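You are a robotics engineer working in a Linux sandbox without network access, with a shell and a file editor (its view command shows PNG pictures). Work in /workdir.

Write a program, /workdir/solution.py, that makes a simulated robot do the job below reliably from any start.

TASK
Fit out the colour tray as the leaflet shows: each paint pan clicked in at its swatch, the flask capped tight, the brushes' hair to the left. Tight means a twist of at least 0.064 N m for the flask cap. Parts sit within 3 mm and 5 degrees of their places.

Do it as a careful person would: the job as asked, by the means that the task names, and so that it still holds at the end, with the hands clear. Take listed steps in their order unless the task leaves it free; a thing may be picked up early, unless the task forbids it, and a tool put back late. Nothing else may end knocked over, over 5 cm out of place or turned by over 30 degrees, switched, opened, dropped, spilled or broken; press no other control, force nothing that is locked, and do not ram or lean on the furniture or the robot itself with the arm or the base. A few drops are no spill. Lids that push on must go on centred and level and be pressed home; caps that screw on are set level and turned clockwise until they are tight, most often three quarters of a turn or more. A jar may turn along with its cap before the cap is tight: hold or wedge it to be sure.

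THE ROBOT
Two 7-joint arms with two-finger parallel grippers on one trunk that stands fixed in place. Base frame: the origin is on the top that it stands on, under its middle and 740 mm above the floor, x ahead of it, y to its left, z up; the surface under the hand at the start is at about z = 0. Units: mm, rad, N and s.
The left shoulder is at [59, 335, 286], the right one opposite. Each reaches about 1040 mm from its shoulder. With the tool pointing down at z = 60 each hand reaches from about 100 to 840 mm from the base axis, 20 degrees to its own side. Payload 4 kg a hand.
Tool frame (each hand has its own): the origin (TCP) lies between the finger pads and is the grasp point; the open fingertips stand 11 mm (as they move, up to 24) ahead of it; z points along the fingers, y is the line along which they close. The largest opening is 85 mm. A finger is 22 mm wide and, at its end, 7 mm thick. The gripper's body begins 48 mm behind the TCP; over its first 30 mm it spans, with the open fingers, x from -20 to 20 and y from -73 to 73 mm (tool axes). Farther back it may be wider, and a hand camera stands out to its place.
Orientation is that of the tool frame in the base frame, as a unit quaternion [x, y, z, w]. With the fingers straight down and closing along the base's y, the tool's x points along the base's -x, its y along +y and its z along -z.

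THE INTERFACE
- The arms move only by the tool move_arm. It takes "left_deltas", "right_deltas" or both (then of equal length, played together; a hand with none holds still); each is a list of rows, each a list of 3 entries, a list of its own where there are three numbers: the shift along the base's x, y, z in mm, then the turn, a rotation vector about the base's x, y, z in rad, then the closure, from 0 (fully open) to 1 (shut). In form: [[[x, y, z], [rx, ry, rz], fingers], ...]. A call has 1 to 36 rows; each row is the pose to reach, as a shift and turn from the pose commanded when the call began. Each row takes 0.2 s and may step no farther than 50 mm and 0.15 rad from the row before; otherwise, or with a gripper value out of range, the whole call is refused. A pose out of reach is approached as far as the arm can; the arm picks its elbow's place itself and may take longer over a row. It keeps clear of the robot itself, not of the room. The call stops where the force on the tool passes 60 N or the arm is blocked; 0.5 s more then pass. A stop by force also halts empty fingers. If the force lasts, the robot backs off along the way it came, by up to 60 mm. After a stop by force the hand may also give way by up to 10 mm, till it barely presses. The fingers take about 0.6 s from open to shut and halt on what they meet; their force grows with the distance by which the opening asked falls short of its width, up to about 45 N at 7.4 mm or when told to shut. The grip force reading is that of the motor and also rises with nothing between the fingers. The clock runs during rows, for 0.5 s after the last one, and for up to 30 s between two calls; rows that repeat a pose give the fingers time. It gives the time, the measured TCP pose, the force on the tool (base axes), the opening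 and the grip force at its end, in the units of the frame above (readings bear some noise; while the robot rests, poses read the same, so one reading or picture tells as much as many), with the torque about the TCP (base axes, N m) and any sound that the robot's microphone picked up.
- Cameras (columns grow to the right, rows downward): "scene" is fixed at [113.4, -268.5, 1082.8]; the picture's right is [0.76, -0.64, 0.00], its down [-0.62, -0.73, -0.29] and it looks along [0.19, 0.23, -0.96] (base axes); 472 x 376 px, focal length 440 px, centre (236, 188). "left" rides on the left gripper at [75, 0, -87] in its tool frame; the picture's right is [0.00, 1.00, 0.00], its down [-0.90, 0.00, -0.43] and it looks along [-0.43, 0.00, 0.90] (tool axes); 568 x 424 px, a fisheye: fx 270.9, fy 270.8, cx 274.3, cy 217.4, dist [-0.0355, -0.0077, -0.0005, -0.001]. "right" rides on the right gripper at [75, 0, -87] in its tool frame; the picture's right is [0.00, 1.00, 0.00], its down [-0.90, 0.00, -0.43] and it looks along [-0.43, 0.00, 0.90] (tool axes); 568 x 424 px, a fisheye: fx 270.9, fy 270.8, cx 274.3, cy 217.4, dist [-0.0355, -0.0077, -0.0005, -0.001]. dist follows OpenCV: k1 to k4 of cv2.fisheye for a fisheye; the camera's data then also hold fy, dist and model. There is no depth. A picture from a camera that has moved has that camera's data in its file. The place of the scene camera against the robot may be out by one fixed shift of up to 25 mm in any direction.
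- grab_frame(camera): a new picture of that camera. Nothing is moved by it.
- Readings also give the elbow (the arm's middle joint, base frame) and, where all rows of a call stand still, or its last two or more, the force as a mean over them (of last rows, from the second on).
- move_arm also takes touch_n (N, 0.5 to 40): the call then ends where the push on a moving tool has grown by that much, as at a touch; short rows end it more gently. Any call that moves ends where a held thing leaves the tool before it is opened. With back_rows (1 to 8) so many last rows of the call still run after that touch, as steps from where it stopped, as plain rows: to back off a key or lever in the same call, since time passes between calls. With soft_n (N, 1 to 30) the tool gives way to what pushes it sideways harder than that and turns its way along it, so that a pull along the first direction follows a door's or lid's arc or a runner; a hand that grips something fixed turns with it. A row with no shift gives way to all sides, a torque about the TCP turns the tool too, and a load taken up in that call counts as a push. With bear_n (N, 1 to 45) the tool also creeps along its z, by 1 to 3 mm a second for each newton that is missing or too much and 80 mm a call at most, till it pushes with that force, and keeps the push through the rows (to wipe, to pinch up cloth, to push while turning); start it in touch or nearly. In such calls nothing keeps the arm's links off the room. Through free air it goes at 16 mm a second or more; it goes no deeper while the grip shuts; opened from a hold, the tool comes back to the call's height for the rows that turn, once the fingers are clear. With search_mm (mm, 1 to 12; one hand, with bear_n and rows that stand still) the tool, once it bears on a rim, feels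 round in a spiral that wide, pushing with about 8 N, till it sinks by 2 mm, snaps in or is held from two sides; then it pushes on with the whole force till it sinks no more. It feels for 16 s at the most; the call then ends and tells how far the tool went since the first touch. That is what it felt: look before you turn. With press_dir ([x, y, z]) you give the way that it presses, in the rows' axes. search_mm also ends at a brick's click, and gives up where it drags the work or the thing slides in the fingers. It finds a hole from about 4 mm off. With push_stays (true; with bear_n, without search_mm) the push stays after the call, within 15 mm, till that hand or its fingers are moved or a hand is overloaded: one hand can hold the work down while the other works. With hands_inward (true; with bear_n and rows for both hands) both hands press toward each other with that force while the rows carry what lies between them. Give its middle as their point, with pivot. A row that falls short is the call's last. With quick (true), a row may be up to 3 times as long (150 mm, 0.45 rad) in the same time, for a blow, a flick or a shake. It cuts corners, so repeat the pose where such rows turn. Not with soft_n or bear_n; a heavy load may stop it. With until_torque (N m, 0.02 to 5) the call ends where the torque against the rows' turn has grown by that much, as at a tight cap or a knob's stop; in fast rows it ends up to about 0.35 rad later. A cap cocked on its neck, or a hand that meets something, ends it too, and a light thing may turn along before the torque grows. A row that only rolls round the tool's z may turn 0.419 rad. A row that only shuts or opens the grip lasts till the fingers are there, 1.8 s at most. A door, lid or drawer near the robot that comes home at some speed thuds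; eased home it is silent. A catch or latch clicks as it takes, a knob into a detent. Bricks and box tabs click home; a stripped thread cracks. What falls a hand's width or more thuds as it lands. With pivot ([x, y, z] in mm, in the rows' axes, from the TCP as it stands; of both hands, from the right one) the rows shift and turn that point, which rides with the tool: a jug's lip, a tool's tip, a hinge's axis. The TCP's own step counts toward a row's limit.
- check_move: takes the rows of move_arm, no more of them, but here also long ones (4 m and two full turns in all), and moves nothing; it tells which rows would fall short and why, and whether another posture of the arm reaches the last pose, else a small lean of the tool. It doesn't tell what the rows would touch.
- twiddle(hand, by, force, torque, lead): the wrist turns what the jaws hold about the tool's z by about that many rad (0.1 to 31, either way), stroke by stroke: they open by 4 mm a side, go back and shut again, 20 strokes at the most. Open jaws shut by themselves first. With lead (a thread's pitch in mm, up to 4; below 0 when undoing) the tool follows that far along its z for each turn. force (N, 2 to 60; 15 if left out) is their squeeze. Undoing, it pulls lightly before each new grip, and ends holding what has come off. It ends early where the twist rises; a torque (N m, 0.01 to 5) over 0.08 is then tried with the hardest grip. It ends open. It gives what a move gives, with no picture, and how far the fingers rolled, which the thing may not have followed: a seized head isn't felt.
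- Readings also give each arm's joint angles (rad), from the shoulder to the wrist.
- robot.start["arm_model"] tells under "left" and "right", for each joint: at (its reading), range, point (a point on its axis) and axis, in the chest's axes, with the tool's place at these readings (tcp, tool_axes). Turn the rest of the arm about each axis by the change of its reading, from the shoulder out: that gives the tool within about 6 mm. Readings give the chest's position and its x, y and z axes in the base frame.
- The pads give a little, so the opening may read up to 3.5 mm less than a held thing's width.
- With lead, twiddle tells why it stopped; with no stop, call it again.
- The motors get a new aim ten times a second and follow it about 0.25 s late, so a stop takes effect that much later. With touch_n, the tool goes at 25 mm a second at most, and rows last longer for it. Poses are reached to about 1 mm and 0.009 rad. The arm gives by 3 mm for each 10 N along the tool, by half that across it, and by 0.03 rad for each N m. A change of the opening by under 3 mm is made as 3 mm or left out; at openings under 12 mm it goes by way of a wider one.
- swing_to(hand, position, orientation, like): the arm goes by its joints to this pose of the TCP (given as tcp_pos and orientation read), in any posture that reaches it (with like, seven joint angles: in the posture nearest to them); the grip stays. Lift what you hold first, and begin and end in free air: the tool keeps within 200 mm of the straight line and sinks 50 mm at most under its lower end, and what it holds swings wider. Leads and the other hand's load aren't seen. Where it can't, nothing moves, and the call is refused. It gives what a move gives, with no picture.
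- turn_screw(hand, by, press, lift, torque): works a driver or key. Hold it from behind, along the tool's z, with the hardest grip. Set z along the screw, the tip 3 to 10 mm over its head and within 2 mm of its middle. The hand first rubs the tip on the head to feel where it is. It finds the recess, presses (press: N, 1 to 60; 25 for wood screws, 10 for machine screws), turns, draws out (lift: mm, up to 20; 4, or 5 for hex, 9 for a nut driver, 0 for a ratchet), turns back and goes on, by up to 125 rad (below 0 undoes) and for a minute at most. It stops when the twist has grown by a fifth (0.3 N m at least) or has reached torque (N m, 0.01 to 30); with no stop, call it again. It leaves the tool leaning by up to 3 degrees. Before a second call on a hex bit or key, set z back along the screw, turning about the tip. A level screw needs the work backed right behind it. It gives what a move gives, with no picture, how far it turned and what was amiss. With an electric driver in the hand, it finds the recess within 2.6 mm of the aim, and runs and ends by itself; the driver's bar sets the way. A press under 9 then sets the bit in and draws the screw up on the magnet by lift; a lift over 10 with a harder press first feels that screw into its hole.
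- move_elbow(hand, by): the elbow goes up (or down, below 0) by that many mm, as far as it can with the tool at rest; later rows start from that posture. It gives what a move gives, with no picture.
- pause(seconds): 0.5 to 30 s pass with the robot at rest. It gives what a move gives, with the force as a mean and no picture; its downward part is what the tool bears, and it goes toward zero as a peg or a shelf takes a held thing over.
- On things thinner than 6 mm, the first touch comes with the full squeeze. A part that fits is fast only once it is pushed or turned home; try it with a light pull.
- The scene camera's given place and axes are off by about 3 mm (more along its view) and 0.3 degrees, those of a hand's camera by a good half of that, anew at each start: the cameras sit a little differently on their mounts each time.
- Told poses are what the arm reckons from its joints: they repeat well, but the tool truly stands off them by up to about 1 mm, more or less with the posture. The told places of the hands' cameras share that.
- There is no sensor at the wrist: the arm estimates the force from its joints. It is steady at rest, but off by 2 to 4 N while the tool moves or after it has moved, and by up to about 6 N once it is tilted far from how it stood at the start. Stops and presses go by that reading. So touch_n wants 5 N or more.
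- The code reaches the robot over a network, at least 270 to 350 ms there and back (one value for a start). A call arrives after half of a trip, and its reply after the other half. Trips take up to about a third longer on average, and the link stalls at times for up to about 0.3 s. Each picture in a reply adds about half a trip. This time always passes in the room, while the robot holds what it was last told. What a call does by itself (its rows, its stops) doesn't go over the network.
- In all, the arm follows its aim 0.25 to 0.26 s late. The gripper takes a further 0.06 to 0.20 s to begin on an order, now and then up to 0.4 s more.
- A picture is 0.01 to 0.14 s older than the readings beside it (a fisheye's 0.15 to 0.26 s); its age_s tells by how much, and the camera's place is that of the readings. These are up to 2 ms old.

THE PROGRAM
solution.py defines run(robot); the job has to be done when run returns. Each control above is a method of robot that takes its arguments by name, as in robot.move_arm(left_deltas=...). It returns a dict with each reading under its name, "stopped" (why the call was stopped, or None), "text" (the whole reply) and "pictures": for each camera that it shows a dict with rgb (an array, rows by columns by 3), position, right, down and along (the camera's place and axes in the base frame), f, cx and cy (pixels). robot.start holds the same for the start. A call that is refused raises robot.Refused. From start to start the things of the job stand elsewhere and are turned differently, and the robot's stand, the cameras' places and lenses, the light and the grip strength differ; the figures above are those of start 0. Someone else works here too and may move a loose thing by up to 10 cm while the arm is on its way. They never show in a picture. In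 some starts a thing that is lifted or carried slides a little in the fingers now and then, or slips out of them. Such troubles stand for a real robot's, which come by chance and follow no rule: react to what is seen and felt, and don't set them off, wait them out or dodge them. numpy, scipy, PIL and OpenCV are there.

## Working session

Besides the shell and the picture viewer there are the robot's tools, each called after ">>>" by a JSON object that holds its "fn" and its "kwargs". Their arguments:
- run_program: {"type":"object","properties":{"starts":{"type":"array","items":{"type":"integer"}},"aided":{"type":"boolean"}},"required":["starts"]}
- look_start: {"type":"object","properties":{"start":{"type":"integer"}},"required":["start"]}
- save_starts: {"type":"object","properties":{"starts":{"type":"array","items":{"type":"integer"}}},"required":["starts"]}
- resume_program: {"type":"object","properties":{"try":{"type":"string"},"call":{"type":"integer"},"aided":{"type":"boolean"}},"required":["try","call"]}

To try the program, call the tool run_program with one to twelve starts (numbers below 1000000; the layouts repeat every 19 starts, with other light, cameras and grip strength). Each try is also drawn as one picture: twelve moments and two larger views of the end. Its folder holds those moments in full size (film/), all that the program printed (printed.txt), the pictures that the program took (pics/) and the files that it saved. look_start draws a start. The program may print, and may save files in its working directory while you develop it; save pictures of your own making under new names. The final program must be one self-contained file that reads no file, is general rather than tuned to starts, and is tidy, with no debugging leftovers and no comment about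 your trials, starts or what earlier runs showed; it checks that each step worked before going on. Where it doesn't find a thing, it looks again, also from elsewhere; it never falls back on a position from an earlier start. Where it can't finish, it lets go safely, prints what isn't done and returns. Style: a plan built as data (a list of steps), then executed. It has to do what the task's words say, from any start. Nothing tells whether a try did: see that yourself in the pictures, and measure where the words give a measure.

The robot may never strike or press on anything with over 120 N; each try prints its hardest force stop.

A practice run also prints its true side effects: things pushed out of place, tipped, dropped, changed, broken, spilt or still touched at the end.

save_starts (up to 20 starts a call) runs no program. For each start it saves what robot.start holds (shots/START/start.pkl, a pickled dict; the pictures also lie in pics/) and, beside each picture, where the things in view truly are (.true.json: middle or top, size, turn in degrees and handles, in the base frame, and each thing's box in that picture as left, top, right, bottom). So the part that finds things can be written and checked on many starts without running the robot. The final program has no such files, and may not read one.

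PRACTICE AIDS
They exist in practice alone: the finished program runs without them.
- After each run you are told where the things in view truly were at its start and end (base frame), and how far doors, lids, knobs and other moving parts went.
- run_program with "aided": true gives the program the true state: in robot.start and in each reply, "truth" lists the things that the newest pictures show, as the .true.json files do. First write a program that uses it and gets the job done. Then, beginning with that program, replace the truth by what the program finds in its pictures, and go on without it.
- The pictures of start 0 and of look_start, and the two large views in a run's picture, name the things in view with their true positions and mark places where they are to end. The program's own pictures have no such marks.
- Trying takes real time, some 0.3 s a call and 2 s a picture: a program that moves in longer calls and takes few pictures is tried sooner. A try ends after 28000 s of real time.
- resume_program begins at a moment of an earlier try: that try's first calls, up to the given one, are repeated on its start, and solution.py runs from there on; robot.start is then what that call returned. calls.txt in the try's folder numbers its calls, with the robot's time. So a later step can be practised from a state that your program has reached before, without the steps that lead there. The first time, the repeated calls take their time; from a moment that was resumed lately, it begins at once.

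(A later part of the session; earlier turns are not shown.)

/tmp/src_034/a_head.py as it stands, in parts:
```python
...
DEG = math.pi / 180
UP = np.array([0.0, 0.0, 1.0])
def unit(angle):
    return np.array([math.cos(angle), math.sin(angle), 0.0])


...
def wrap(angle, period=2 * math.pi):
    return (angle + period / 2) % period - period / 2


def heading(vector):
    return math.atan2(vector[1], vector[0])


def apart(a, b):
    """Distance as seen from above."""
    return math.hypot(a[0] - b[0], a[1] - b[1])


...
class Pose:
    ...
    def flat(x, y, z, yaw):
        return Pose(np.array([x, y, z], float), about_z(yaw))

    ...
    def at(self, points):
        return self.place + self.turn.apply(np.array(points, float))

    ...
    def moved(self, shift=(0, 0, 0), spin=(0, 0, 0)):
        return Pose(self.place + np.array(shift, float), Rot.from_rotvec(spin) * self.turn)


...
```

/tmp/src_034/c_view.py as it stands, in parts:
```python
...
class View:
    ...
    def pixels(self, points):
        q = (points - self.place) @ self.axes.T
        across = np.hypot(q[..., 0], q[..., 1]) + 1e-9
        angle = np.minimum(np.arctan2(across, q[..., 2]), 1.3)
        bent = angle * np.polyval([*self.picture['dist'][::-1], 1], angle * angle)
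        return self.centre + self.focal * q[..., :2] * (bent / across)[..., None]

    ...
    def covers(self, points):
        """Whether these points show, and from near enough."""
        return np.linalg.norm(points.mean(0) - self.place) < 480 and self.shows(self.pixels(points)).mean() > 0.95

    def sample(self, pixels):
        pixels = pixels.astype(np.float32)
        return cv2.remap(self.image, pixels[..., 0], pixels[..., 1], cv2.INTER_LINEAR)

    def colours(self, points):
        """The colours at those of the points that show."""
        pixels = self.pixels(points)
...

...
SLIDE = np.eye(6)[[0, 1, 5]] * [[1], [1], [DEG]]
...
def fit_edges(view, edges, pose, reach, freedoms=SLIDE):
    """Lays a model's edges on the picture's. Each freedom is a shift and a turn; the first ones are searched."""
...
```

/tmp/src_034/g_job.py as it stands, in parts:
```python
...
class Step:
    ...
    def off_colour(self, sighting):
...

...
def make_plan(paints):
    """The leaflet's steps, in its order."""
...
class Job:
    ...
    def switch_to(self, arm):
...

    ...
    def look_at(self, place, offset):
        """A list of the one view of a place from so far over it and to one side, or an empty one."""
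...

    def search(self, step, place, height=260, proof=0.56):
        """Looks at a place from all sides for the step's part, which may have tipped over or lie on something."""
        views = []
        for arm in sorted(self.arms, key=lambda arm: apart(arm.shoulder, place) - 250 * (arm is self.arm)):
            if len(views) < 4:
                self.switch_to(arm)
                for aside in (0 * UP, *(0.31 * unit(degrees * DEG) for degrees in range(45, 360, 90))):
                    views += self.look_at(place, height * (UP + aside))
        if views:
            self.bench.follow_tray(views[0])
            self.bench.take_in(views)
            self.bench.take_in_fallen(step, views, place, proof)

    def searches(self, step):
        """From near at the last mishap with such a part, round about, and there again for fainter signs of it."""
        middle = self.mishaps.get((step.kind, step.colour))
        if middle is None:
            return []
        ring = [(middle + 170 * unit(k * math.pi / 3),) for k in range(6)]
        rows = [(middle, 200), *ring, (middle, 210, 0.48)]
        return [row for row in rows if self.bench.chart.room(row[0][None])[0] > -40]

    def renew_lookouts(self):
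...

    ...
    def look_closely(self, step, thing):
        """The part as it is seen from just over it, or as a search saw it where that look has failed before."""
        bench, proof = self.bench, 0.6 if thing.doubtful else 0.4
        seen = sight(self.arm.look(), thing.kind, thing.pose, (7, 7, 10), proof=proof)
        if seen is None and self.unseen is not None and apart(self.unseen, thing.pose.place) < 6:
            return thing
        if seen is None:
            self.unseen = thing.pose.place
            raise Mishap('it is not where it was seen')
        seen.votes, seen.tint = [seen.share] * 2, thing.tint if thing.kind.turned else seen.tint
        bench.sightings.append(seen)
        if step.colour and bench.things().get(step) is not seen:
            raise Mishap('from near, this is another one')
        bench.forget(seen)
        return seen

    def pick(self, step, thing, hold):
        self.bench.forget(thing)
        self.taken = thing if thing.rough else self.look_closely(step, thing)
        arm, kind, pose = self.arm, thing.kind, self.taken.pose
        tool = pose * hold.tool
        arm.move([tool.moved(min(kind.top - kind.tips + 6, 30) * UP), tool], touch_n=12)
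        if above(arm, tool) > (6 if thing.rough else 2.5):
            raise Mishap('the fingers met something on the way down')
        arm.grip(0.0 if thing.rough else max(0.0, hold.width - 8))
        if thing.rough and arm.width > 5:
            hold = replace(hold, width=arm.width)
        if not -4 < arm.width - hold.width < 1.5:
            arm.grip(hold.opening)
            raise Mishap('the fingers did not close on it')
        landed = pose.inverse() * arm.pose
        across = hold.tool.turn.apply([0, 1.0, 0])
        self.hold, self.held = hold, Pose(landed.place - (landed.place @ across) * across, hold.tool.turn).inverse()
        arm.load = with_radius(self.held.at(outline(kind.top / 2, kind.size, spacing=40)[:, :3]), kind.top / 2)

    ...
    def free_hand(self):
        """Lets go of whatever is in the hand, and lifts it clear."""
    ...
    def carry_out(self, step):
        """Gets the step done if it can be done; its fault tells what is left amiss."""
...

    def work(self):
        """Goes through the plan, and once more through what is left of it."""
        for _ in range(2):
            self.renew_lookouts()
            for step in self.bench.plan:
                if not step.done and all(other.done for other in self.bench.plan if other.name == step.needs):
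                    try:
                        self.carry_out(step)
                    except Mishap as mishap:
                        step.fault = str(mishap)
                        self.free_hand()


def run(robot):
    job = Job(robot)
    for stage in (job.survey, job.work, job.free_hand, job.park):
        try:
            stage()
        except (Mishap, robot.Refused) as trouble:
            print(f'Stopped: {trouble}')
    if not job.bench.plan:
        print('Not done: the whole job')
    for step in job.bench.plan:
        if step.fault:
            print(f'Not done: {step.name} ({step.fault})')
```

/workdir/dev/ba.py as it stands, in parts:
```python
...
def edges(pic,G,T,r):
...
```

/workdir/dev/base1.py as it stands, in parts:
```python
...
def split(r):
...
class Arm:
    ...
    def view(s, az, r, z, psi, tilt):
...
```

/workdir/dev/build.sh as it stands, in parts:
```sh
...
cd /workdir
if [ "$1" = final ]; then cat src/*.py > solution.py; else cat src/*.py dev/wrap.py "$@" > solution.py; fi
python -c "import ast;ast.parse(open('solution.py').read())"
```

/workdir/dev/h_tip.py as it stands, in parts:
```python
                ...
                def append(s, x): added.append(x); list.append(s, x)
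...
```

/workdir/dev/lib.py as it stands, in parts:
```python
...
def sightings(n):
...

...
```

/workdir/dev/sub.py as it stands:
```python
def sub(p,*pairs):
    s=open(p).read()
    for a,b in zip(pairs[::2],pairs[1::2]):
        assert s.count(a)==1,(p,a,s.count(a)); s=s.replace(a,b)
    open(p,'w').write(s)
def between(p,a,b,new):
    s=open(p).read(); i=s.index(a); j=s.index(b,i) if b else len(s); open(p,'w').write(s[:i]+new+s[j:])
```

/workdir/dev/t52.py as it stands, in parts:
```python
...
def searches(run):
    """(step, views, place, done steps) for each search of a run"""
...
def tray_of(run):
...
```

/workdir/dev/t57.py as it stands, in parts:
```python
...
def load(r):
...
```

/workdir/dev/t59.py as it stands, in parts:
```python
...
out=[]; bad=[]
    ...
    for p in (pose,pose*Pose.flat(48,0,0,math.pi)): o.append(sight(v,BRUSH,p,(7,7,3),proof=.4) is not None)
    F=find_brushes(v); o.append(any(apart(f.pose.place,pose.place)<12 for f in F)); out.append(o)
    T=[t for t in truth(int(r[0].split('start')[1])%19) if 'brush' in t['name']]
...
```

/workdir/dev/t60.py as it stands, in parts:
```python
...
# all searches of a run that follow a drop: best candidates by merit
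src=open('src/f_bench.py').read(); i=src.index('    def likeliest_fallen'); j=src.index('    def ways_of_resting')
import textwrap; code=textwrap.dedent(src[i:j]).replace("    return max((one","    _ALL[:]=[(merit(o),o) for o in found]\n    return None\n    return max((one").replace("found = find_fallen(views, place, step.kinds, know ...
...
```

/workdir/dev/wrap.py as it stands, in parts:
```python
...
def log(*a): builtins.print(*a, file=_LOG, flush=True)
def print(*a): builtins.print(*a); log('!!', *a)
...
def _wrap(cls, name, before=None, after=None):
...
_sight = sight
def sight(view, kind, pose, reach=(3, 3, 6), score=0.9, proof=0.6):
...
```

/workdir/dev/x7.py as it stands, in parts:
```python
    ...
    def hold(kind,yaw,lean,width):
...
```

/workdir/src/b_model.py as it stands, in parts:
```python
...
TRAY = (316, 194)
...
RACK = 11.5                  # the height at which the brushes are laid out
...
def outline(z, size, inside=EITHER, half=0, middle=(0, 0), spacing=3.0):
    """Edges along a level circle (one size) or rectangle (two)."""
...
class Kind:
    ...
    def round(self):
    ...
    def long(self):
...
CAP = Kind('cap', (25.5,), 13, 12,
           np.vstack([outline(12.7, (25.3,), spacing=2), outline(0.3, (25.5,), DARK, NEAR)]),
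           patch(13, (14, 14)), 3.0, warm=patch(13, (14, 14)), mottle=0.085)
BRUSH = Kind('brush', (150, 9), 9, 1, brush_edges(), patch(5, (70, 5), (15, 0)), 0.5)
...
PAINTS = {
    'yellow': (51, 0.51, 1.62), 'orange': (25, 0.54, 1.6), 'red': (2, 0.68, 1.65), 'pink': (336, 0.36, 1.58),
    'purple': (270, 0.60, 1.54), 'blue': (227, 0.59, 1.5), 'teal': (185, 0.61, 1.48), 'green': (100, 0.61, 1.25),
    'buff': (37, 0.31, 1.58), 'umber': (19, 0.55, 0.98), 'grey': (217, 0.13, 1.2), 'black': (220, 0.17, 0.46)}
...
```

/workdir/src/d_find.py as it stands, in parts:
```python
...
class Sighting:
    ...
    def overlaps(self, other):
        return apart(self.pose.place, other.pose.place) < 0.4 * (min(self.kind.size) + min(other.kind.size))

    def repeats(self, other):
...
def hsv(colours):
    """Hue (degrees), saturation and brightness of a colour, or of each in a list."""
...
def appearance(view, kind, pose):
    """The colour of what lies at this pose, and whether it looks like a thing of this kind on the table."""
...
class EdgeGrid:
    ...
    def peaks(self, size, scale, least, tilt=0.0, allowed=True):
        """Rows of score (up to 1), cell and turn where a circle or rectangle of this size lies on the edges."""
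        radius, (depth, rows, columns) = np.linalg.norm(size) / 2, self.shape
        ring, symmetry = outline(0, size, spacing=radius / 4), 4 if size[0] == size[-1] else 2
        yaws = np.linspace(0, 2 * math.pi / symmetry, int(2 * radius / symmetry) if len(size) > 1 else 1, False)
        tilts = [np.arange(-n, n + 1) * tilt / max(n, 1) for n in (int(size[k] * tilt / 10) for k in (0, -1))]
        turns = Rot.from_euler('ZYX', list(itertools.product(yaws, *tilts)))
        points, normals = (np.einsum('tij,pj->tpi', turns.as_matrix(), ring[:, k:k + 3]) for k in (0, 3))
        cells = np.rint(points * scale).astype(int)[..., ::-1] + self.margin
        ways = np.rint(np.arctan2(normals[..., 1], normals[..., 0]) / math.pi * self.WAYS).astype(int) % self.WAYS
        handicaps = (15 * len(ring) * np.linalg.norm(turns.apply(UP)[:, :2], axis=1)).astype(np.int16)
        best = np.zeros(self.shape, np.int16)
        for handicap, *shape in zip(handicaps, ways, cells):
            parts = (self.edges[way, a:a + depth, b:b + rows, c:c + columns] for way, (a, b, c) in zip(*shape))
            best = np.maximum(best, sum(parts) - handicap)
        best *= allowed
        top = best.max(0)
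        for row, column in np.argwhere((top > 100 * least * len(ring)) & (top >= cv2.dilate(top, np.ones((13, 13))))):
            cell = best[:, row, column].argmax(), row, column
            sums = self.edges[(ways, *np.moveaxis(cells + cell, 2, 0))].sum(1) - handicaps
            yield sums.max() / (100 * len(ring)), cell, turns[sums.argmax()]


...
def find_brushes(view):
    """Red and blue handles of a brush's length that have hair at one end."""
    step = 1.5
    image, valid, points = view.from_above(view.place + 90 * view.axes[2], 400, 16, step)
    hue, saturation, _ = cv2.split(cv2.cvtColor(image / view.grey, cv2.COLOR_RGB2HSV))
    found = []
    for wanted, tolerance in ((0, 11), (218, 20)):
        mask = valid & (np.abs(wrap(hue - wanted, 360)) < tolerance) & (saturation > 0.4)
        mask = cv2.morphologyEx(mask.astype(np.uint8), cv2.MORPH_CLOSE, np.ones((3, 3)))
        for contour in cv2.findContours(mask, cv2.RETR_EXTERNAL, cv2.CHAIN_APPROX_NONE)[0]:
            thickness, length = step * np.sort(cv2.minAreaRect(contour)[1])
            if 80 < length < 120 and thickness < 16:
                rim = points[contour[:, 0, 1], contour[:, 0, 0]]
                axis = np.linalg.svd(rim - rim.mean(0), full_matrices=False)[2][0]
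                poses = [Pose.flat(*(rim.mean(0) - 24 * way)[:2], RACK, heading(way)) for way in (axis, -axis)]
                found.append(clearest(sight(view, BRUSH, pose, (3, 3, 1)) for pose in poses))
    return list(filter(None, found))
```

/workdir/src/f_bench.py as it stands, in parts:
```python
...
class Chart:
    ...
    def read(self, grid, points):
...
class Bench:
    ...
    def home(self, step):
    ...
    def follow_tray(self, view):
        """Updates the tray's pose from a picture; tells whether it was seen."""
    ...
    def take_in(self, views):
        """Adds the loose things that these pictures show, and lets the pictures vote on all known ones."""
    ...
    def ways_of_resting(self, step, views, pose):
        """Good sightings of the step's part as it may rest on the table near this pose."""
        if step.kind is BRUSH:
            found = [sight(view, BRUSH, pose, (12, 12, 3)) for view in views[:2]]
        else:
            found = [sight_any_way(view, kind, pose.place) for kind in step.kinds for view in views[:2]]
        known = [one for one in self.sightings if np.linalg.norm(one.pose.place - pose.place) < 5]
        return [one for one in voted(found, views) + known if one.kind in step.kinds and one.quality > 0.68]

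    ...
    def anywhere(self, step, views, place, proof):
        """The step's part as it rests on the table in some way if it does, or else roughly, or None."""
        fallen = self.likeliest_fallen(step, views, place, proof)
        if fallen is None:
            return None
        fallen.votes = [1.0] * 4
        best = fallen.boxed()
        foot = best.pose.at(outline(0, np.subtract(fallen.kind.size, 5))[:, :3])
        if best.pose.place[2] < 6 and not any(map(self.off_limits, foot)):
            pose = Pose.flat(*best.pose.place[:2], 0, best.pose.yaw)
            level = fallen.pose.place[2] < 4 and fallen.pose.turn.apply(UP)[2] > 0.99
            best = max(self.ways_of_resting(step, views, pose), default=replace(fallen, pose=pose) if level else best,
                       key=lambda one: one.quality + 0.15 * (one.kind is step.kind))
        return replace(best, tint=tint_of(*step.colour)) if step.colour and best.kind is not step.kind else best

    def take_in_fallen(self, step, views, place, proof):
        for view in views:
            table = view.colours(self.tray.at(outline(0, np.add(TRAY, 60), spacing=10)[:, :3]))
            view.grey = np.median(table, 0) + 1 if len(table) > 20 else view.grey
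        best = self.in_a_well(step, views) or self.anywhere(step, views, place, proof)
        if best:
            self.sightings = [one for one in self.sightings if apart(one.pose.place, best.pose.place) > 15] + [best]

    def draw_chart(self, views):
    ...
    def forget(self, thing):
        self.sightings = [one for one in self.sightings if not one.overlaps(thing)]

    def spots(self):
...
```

View /workdir/v/a.png

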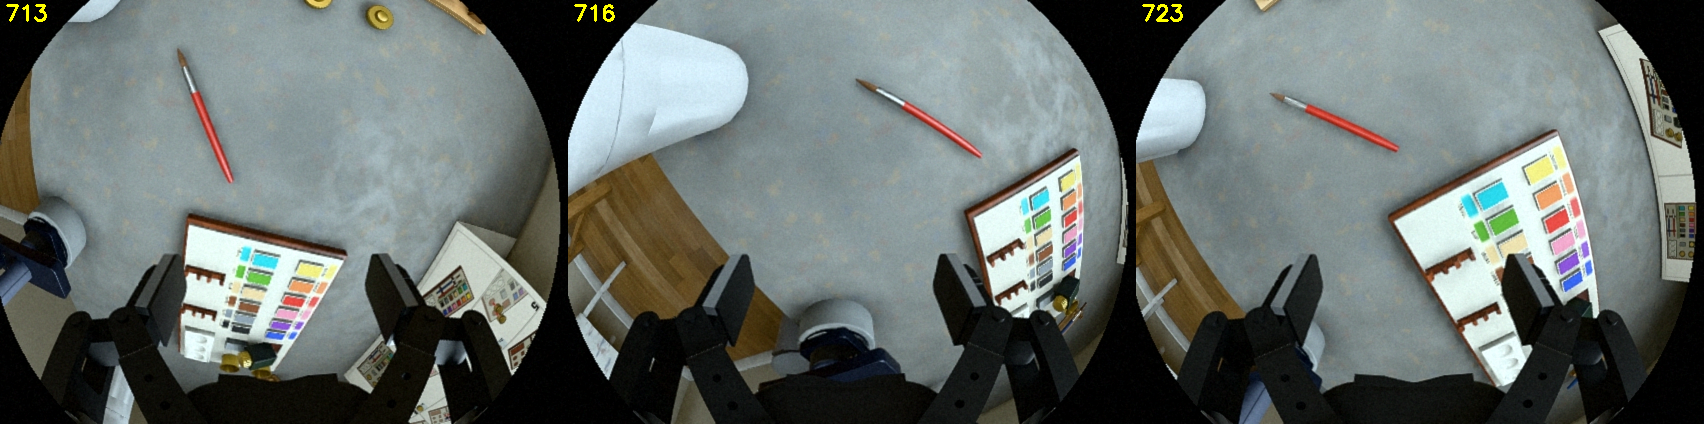

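```bash
cd /workdir && cat > /tmp/e3.py <<'EOF'
exec(open('dev/sub.py').read())
sub('src/d_find.py',
'''        return apart(self.pose.place, other.pose.place) < 0.4 * (min(self.kind.size) + min(other.kind.size))
''','''        short, long = sorted((self, other), key=lambda one: one.kind.size[0])
        x, y, _ = offset = short.pose.place - long.pose.place
        if long.kind.long:
            x, y, _ = long.pose.turn.inv().apply(offset)
            x = max(0, abs(x) - np.ptp(long.kind.size) / 2)
        return math.hypot(x, y) < 0.4 * (min(self.kind.size) + min(other.kind.size))
''',
'''        yaws = np.linspace(0, 2 * math.pi / symmetry, int(2 * radius / symmetry) if len(size) > 1 else 1, False)
''','''        count = 1 if len(size) == 1 else int(2 * radius / symmetry) * (2 if size[0] > 5 * size[1] else 1)
        yaws = np.linspace(0, 2 * math.pi / symmetry, count, endpoint=False)
''',
'''    """Red and blue handles of a brush's length that have hair at one end."""''',
'''    """Red and blue handles of a brush's length that have hair at one end, on their wooden rack or on the table."""''',
'''                poses = [Pose.flat(*(rim.mean(0) - 24 * way)[:2], RACK, heading(way)) for way in (axis, -axis)]
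''','''                beside = view.sample(view.pixels(rim[None] + 10 * np.cross(axis, UP) * [[[-1]], [[1]]]))
                level = RACK if np.median(hsv(beside.reshape(-1, 3) / view.grey)[1]) > 0.18 else 0.0
                middle = rim.mean(0) + (rim.mean(0) - view.place) * (RACK - level) / (view.place[2] - 16)
                poses = [Pose.flat(*(middle - 24 * way)[:2], level, heading(way)) for way in (axis, -axis)]
''')
sub('src/f_bench.py',
'''        known = [one for one in self.sightings if np.linalg.norm(one.pose.place - pose.place) < 5]
''','''        near = 35 if step.kind is BRUSH else 5
        known = [one for one in self.sightings
                 if apart(one.pose.place, pose.place) < near and abs(one.pose.place[2] - pose.place[2]) < 4]
''',
'''        if best.pose.place[2] < 6 and not any(map(self.off_limits, foot)):
            pose = Pose.flat(*best.pose.place[:2], 0, best.pose.yaw)
            level = fallen.pose.place[2] < 4 and fallen.pose.turn.apply(UP)[2] > 0.99
            best = max(self.ways_of_resting(step, views, pose), default=replace(fallen, pose=pose) if level else best,
                       key=lambda one: one.quality + 0.15 * (one.kind is step.kind))
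''','''        level = fallen.pose.turn.apply(UP)[2] > 0.99
        ground = RACK if step.kind is BRUSH and level and best.pose.place[2] > 6 else 0
        if best.pose.place[2] < ground + 6 and not any(map(self.off_limits, foot)):
            pose = Pose.flat(*best.pose.place[:2], ground, best.pose.yaw)
            best = replace(fallen, pose=pose) if level and fallen.pose.place[2] < 4 else best
            best = max(self.ways_of_resting(step, views, pose), default=best,
                       key=lambda one: one.quality + 0.15 * (one.kind is step.kind))
''',
'''            self.sightings = [one for one in self.sightings if apart(one.pose.place, best.pose.place) > 15] + [best]
''','''            self.forget(best)
            self.sightings.append(best)
''',
'''        self.sightings = [one for one in self.sightings if not one.overlaps(thing)]
''','''        self.sightings = [one for one in self.sightings if not one.overlaps(thing)]
''')
sub('src/g_job.py',
'''        bench.sightings.append(seen)
        if step.colour''','''        bench.forget(seen)
        bench.sightings.append(seen)
        if step.colour''',
'''        if thing.rough and arm.width > 5:''','''        if thing.rough and 5 < arm.width < hold.width + 2:''')
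EOF
python /tmp/e3.py; sed -i 's/o.append(any(apart(f.pose.place,pose.place)<12 for f in F)); out/o.append(any(apart(f.pose.place,pose.place)<12 and f.pose.place[2]>5 for f in F)); bad+=["LOW%s#%d"%(r[0][-4:],r[1]) for f in F if f.pose.place[2]<5]; out/' dev/t59.py
(timeout 550 python dev/t59.py 0 > /tmp/o1.txt 2>&1 & timeout 550 python dev/t59.py 1 > /tmp/o2.txt 2>&1; wait); cat /tmp/o1.txt /tmp/o2.txt; cat dev/t52.py
```

```text
0 210 31 true 1.00 flip 0.000 found 1.00
210 330 76 true 0.91 flip 0.000 found 0.87
330 400 138 true 0.96 flip 0.000 found 0.88
400 520 146 true 0.95 flip 0.000 found 0.71
['2015#156(429,66)', '2019#41(331,-31)', '2023#358(368,-133)', '2034#303(288,107)', '2034#348(286,52)', 'LOW2015#156', 'LOW2019#41', 'LOW2028#125', 'LOW2034#303', 'LOW2034#348']
0 210 25 true 1.00 flip 0.000 found 1.00
210 330 73 true 0.97 flip 0.000 found 0.89
330 400 152 true 0.99 flip 0.000 found 0.89
400 520 140 true 0.95 flip 0.007 found 0.78
['2015#156(429,66)', '2019#211(329,-28)', '2024#311(417,-129)', '2034#309(284,85)', '2034#337(295,86)', '2036#572(431,35)', 'LOW2015#156', 'LOW2019#211', 'LOW2024#311', 'LOW2028#125', 'LOW2034#309', 'LOW2034#337', 'LOW2036#572']
exec(open('dev/lib.py').read())
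cv2.setNumThreads(1)
def searches(run):
    """(step, views, place, done steps) for each search of a run"""
    P=run_pics(run); L=open(f'runs/{run}/log.txt').read().split('\n'); out=[]; ns=[]; done=[]; step=None; seat=False
    for l in L:
        g=re.match(r'#(\d+) pic',l)
        if g: ns.append(int(g[1]))
        if l.startswith('== '): step=l[3:].split(' cpu')[0]
        if l.startswith('   seat True'): done.append(step)
        g=re.match(r'   fallen (\d+) views at \[([^]]*)\]',l)
        if g: out.append((step,[p['view'] for p in P if p['n'] in ns[-int(g[1]):]],np.array(g[2].split(),float),list(done),ns[-1]))
    return out
def tray_of(run):
    m=[l for l in open(f'runs/{run}/log.txt') if l.startswith('   mounts')][0]; t=re.findall(r'-?[\d.]+',m.split(')]')[-1])
    return Pose.flat(float(t[0]),float(t[1]),0,float(t[3])*DEG)
if __name__=='__main__':
  R={}
  for run in sys.argv[1:]:
    B=Bench(); B.tray=tray_of(run); B.plan=make_plan(list(PAINTS)); last=None
    for name,views,place,done,n in searches(run):
        if name==last or apart(place,B.tray.place)>220: continue
        last=name
        for s in B.plan: s.done=s.name in done
        if not B.follow_tray(views[0]): continue
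        for view in views:
            table = view.colours(B.tray.at(outline(0, np.add(TRAY, 60), spacing=10)[:, :3]))
            view.grey = np.median(table, 0) + 1 if len(table) > 20 else view.grey
        for s in B.plan:
            pose=B.home(s).moved(UP)
            if apart(pose.place,place)>110 or s.name==name or (s.kind is CAP and 'flask' not in done): continue
            fs=[sight(v,s.kind,pose,(2,2,4)) for v in views]
            sh=[f.share if f else 0 for f,v in zip(fs,views) if f or v.covers(pose.at(s.kind.edges[:,:3]))]
            oc=[s.off_colour(f) for f in fs if f]
            if sh: R.setdefault((s.name if s.name[:5] in('umber','black','grey ') else s.kind.name,s.done),[]).append((np.mean(sh),np.median(oc) if oc else -1))
  for k in sorted(R): print(k,' '.join('%d/%d'%(100*a,100*b) for a,b in R[k][:22]))
```

```bash
cd /workdir && cat > dev/t63.py <<'EOF'
exec(open('dev/t52.py').read().split("if __name__")[0])
R={}
for run in sys.argv[1:]:
    B=Bench(); B.tray=tray_of(run); B.plan=make_plan(list(PAINTS)); last=None
    for name,views,place,done,n in searches(run):
        if apart(place,B.tray.place)>260: continue
        for s in B.plan: s.done=s.name in done
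        if not B.follow_tray(views[0]): continue
        if (name,len(done))==last and 'brush' not in name: continue
        last=name,len(done)
        for view in views:
            table = view.colours(B.tray.at(outline(0, np.add(TRAY, 60), spacing=10)[:, :3]))
            view.grey = np.median(table, 0) + 1 if len(table) > 20 else view.grey
        for s in B.plan:
            pose=B.home(s).moved(.1*UP)
            if apart(pose.place,place)>190 or s.name==name or (s.kind is CAP and 'flask' not in done): continue
            vs=[v for v in views if v.covers(pose.at(s.kind.edges[:,:3]))]
            if len(vs)<3: continue
            fits=[fit_edges(v,s.kind.edges,pose,np.array([2,2.]),SLIDE[:2]) for v in vs]
            ap=[appearance(v,s.kind,f.pose) for v,f in zip(vs,fits)]
            oc=np.median([s.off_colour(Sighting(s.kind,pose,t,1,0)) if t is not None else 1 for t,l in ap])
            R.setdefault((s.name if s.name[:5] in('umber','black','grey ') else s.kind.name,s.done),[]).append((np.median([f.share for f in fits]),np.mean([l for t,l in ap]),oc,run[-4:],n))
pickle.dump(R,open('/tmp/R%s.pkl'%sys.argv[1],'wb'))
EOF
(timeout 570 python dev/t63.py 033_start2025 035_start1022 034_start2036 034_start2037 032_start2021 032_start2025 & timeout 570 python dev/t63.py 033_start2027 034_start2038 032_start2027 032_start2028 035_start1029; wait); python - <<'EOF'
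import pickle,glob,numpy as np
R={}
for f in glob.glob('/tmp/R03*.pkl'):
    for k,v in pickle.load(open(f,'rb')).items(): R.setdefault(k,[]).extend(v)
for k in sorted(R):
    a=np.array([r[:3] for r in R[k]]); print(k,len(a),'share',np.percentile(a[:,0],[0,5,50,95,100]).round(2),'likely',np.percentile(a[:,1],[0,5,50,95,100]).round(1),'oc',np.percentile(a[:,2],[0,5,50,95,100]).round(2))
for k in (('flask',True),('cap',True),('brush',True)): print(k,[(round(r[0],2),round(r[1],1),r[3],r[4]) for r in R.get(k,[])])
EOF
```

```text
('black pan', False) 15 share [0.23 0.23 0.23 0.26 0.27] likely [1. 1. 1. 1. 1.] oc [0.76 0.77 0.79 0.8  0.8 ]
('black pan', True) 56 share [0.46 0.46 0.56 0.62 0.66] likely [0. 1. 1. 1. 1.] oc [0.   0.01 0.01 0.05 0.51]
('brush', False) 36 share [0.04 0.06 0.09 0.36 0.39] likely [0.  0.  0.2 1.  1. ] oc [0.7  0.71 1.   1.   1.  ]
('brush', True) 21 share [0.78 0.89 0.94 0.96 0.96] likely [1. 1. 1. 1. 1.] oc [0.   0.   0.   0.02 0.04]
('cap', True) 42 share [0.7  0.72 0.76 0.83 0.86] likely [0.8 1.  1.  1.  1. ] oc [0. 0. 0. 0. 0.]
('cup', False) 19 share [0.22 0.26 0.29 0.34 0.36] likely [0.  0.  0.2 0.4 0.4] oc [0. 0. 0. 0. 0.]
('cup', True) 73 share [0.35 0.38 0.5  0.64 0.68] likely [0.8 1.  1.  1.  1. ] oc [0. 0. 0. 0. 0.]
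('eraser', False) 12 share [0.31 0.34 0.5  1.   1.  ] likely [0.  0.  0.  0.9 1. ] oc [0. 0. 0. 0. 0.]
('eraser', True) 56 share [0.69 0.78 0.88 0.95 0.96] likely [0.  0.3 1.  1.  1. ] oc [0. 0. 0. 0. 0.]
('flask', False) 18 share [0.21 0.23 0.31 0.38 0.46] likely [0.  0.  0.  0.2 0.2] oc [0. 0. 0. 0. 0.]
('flask', True) 43 share [0.37 0.43 0.46 0.5  0.84] likely [0.8 0.8 1.  1.  1. ] oc [0. 0. 0. 0. 0.]
('grey pan', False) 15 share [0.18 0.18 0.23 0.47 0.54] likely [1. 1. 1. 1. 1.] oc [0.   0.01 0.71 0.78 0.78]
('grey pan', True) 58 share [0.51 0.53 0.68 0.79 0.84] likely [0. 1. 1. 1. 1.] oc [0.   0.01 0.02 0.08 0.3 ]
('pan', False) 44 share [0.18 0.23 0.23 0.49 0.77] likely [0.7 0.7 1.  1.  1. ] oc [0.01 0.05 0.78 0.8  0.8 ]
('pan', True) 765 share [0.4  0.6  0.73 0.87 0.96] likely [0. 1. 1. 1. 1.] oc [0.   0.   0.01 0.03 0.15]
('tile', False) 8 share [0.47 0.47 0.69 0.83 0.84] likely [0. 0. 0. 0. 0.] oc [0. 0. 0. 0. 0.]
('tile', True) 7 share [0.57 0.58 0.82 0.93 0.94] likely [0.8 0.8 1.  1.  1. ] oc [0. 0. 0. 0. 0.]
('umber pan', False) 11 share [0.23 0.23 0.23 0.28 0.29] likely [0.  0.1 0.8 1.  1. ] oc [0.   0.01 0.06 0.52 0.55]
('umber pan', True) 82 share [0.47 0.48 0.59 0.69 0.72] likely [0. 1. 1. 1. 1.] oc [0.   0.   0.02 0.05 0.08]
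('flask', True) [(np.float64(0.84), np.float64(1.0), '2025', 1463), (np.float64(0.47), np.float64(0.8), '2037', 333), (np.float64(0.42), np.float64(0.8), '2027', 440), (np.float64(0.46), np.float64(0.8), '2027', 464), (np.float64(0.43), np.float64(1.0), '2027', 488), (np.float64(0.43), np.float64(0.8), '2027', 510), (np.float64(0.44), np.float64(1.0), '2027', 534), (np.float64(0.37), np.float64(1.0), '2027', 552), (np.float64(0.47), np.float64(1.0), '2027', 578), (np.float64(0.46), np.float64(0.8), '2027', 597), (np.float64(0.46), np.float64(0.8), '2027', 621), (np.float64(0.44), np.float64(1.0), '2027', 644), (np.float64(0.44), np.float64(1.0), '2027', 662), (np.float64(0.44), np.float64(1.0), '2027', 686), (np.float64(0.46), np.float64(1.0), '2027', 718), (np.float64(0.43), np.float64(1.0), '2027', 736), (np.float64(0.46), np.float64(1.0), '2027', 760), (np.float64(0.46), np.float64(0.8), '2027', 784), (np.float64(0.46), np.float64(1.0), '2027', 807), (np.float64(0.46), np.float64(1.0), '2027', 832), (np.float64(0.46), np.float64(1.0), '2027', 854), (np.float64(0.46), np.float64(1.0), '2027', 879), (np.float64(0.46), np.float64(0.8), '2027', 904), (np.float64(0.46), np.float64(1.0), '2027', 928), (np.float64(0.47), np.float64(0.8), '2027', 952), (np.float64(0.44), np.float64(1.0), '2027', 976), (np.float64(0.46), np.float64(1.0), '2028', 575), (np.float64(0.5), np.float64(1.0), '2028', 597), (np.float64(0.48), np.float64(1.0), '2028', 653), (np.float64(0.49), np.float64(1.0), '2028', 730), (np.float64(0.5), np.float64(1.0), '2028', 760), (np.float64(0.47), np.float64(1.0), '2028', 778), (np.float64(0.5), np.float64(1.0), '2028', 802), (np.float64(0.51), np.float64(1.0), '2028', 819), (np.float64(0.49), np.float64(1.0), '2028', 843), (np.float64(0.46), np.float64(1.0),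 '2028', 881), (np.float64(0.5), np.float64(1.0), '2028', 902), (np.float64(0.48), np.float64(1.0), '2028', 951), (np.float64(0.49), np.float64(1.0), '2028', 997), (np.float64(0.49), np.float64(1.0), '2028', 1020), (np.float64(0.5), np.float64(1.0), '2028', 1045), (np.float64(0.47), np.float64(1.0), '2028', 1068), (np.float64(0.5), np.float64(1.0), '2028', 1088)]
('cap', True) [(np.float64(0.76), np.float64(0.8), '2037', 333), (np.float64(0.76), np.float64(1.0), '2027', 440), (np.float64(0.75), np.float64(1.0), '2027', 464), (np.float64(0.78), np.float64(1.0), '2027', 488), (np.float64(0.82), np.float64(1.0), '2027', 510), (np.float64(0.78), np.float64(1.0), '2027', 534), (np.float64(0.76), np.float64(1.0), '2027', 552), (np.float64(0.81), np.float64(1.0), '2027', 578), (np.float64(0.8), np.float64(1.0), '2027', 597), (np.float64(0.75), np.float64(1.0), '2027', 621), (np.float64(0.8), np.float64(1.0), '2027', 644), (np.float64(0.83), np.float64(1.0), '2027', 662), (np.float64(0.78), np.float64(1.0), '2027', 686), (np.float64(0.78), np.float64(1.0), '2027', 718), (np.float64(0.76), np.float64(1.0), '2027', 736), (np.float64(0.82), np.float64(1.0), '2027', 760), (np.float64(0.73), np.float64(1.0), '2027', 784), (np.float64(0.78), np.float64(1.0), '2027', 807), (np.float64(0.78), np.float64(1.0), '2027', 832), (np.float64(0.78), np.float64(1.0), '2027', 854), (np.float64(0.86), np.float64(1.0), '2027', 879), (np.float64(0.76), np.float64(1.0), '2027', 904), (np.float64(0.84), np.float64(1.0), '2027', 928), (np.float64(0.76), np.float64(1.0), '2027', 952), (np.float64(0.78), np.float64(1.0), '2027', 976), (np.float64(0.78), np.float64(1.0), '2028', 575), (np.float64(0.75), np.float64(1.0), '2028', 597), (np.float64(0.75), np.float64(1.0), '2028', 653), (np.float64(0.7), np.float64(1.0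), '2028', 730), (np.float64(0.75), np.float64(1.0), '2028', 760), (np.float64(0.75), np.float64(1.0), '2028', 778), (np.float64(0.76), np.float64(1.0), '2028', 802), (np.float64(0.72), np.float64(1.0), '2028', 819), (np.float64(0.75), np.float64(1.0), '2028', 843), (np.float64(0.82), np.float64(1.0), '2028', 881), (np.float64(0.76), np.float64(1.0), '2028', 902), (np.float64(0.76), np.float64(1.0), '2028', 951), (np.float64(0.72), np.float64(1.0), '2028', 997), (np.float64(0.76), np.float64(1.0), '2028', 1020), (np.float64(0.74), np.float64(1.0), '2028', 1045), (np.float64(0.73), np.float64(1.0), '2028', 1068), (np.float64(0.77), np.float64(1.0), '2028', 1088)]
('brush', True) [(np.float64(0.94), np.float64(1.0), '2021', 391), (np.float64(0.95), np.float64(1.0), '2021', 435), (np.float64(0.93), np.float64(1.0), '2021', 480), (np.float64(0.94), np.float64(1.0), '2021', 550), (np.float64(0.96), np.float64(1.0), '2021', 572), (np.float64(0.95), np.float64(1.0), '2021', 625), (np.float64(0.94), np.float64(1.0), '2021', 670), (np.float64(0.94), np.float64(1.0), '2021', 738), (np.float64(0.96), np.float64(1.0), '2021', 760), (np.float64(0.94), np.float64(1.0), '2021', 812), (np.float64(0.94), np.float64(1.0), '2021', 864), (np.float64(0.94), np.float64(1.0), '2021', 934), (np.float64(0.91), np.float64(1.0), '2027', 1275), (np.float64(0.89), np.float64(1.0), '2027', 1292), (np.float64(0.91), np.float64(1.0), '2027', 1344), (np.float64(0.93), np.float64(1.0), '2027', 1344), (np.float64(0.91), np.float64(1.0), '2028', 902), (np.float64(0.78), np.float64(1.0), '2028', 973), (np.float64(0.93), np.float64(1.0), '2028', 1045), (np.float64(0.93), np.float64(1.0), '2028', 1088), (np.float64(0.94), np.float64(1.0), '2028', 1113)]
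```

```bash
cd /workdir && cat > /tmp/e4.py <<'EOF'
exec(open('dev/sub.py').read())
sub('src/f_bench.py',
'''    def take_in_fallen(self, step, views, place, proof):
        for view in views:
            table = view.colours(self.tray.at(outline(0, np.add(TRAY, 60), spacing=10)[:, :3]))
            view.grey = np.median(table, 0) + 1 if len(table) > 20 else view.grey
''','''    def grey_by_tray(self, views):
        """In pictures that the white tray fills, the table's colour is better taken from just round it."""
        for view in views:
            table = view.colours(self.tray.at(outline(0, np.add(TRAY, 60), spacing=10)[:, :3]))
            view.grey = np.median(table, 0) + 1 if len(table) > 20 else view.grey

    def sits(self, step, views):
        """Whether enough of the pictures that should show the step's part at its place do so."""
        kind, home = step.kind, self.home(step)
        found = [sight(view, kind, home, (2, 2, 2)) for view in views if view.covers(home.at(kind.edges[:, :3]))]
        return sum(one is not None and step.off_colour(one) < 0.6 for one in found) >= 0.35 * len(found)

    def take_in_fallen(self, step, views, place, proof):
        self.grey_by_tray(views)
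''')
between('src/g_job.py','    def search(self, step','    def searches(','''    def look_round(self, place, height):
        """Views of a place from over it and from four sides."""
        views = []
        for arm in sorted(self.arms, key=lambda arm: apart(arm.shoulder, place) - 250 * (arm is self.arm)):
            if len(views) < 4:
                self.switch_to(arm)
                for aside in (0 * UP, *(0.31 * unit(degrees * DEG) for degrees in range(45, 360, 90))):
                    views += self.look_at(place, height * (UP + aside))
        return views

    def search(self, step, place, height=260, proof=0.56):
        """Looks round a place for the step's part, which may have tipped over or lie on something."""
        views = self.look_round(place, height)
        if views:
            self.bench.follow_tray(views[0])
            self.bench.take_in(views)
            self.bench.take_in_fallen(step, views, place, proof)

''')
between('src/g_job.py','    def work(self):','def run(robot)','''    def ready(self, step):
        return all(other.done for other in self.bench.plan if other.name == step.needs)

    def inspect(self):
        """Looks the tray over. A part that no longer sits at its place is to be fetched again."""
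        bench, views = self.bench, self.look_round(self.bench.tray.place, 260)
        if any(map(bench.follow_tray, views)):
            bench.grey_by_tray(views)
            for step in bench.plan:
                if step.done and self.ready(step) and not bench.sits(step, views):
                    step.done, step.fault = False, 'it has left its place'
                    self.mishaps[step.kind, step.colour] = bench.home(step).place

    def work(self):
        """Goes through the plan and checks the outcome; then the same for what is left to do."""
        for _ in range(2):
            self.renew_lookouts()
            for step in self.bench.plan:
                if not step.done and self.ready(step):
                    try:
                        self.carry_out(step)
                    except Mishap as mishap:
                        step.fault = str(mishap)
                        self.free_hand()
            self.inspect()
            if all(step.done for step in self.bench.plan):
                return


''')
sub('src/g_job.py','''        rows = [(middle, 200), *ring''','''        rows = [(middle, 200), *ring''',
'''    for stage in (job.survey, job.work, job.free_hand, job.park):
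        try:
            stage()
''','''    for stage in (job.survey, job.work, job.free_hand, job.park):
        try:
            stage()
''')
s=open('dev/wrap.py').read()
s+='''
_wrap(Job, 'inspect', lambda s: log('== inspect cpu %.0f' % _time.process_time()), lambda s, r, m: [log('!! %s: LEFT' % k.name) for k in s.bench.plan if k.fault == 'it has left its place'])
def _sits(s, r, m, step, views):
    kind, home = step.kind, s.home(step)
    found = [_sight(view, kind, home, (2, 2, 2)) for view in views if view.covers(home.at(kind.edges[:, :3]))]
    ok = sum(one is not None and step.off_colour(one) < 0.6 for one in found)
    if ok < len(found) or ok < 3: log('   sits', step.name, ok, len(found))
_wrap(Bench, 'sits', after=_sits)
'''
open('dev/wrap.py','w').write(s)
EOF
python /tmp/e4.py; dev/build.sh; sed -n '/^def run/,$p' src/g_job.py
```

```text
def run(robot):
    job = Job(robot)
    for stage in (job.survey, job.work, job.free_hand, job.park):
        try:
            stage()
        except (Mishap, robot.Refused) as trouble:
            print(f'Stopped: {trouble}')
    if not job.bench.plan:
        print('Not done: the whole job')
    for step in job.bench.plan:
        if step.fault:
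            print(f'Not done: {step.name} ({step.fault})')
```

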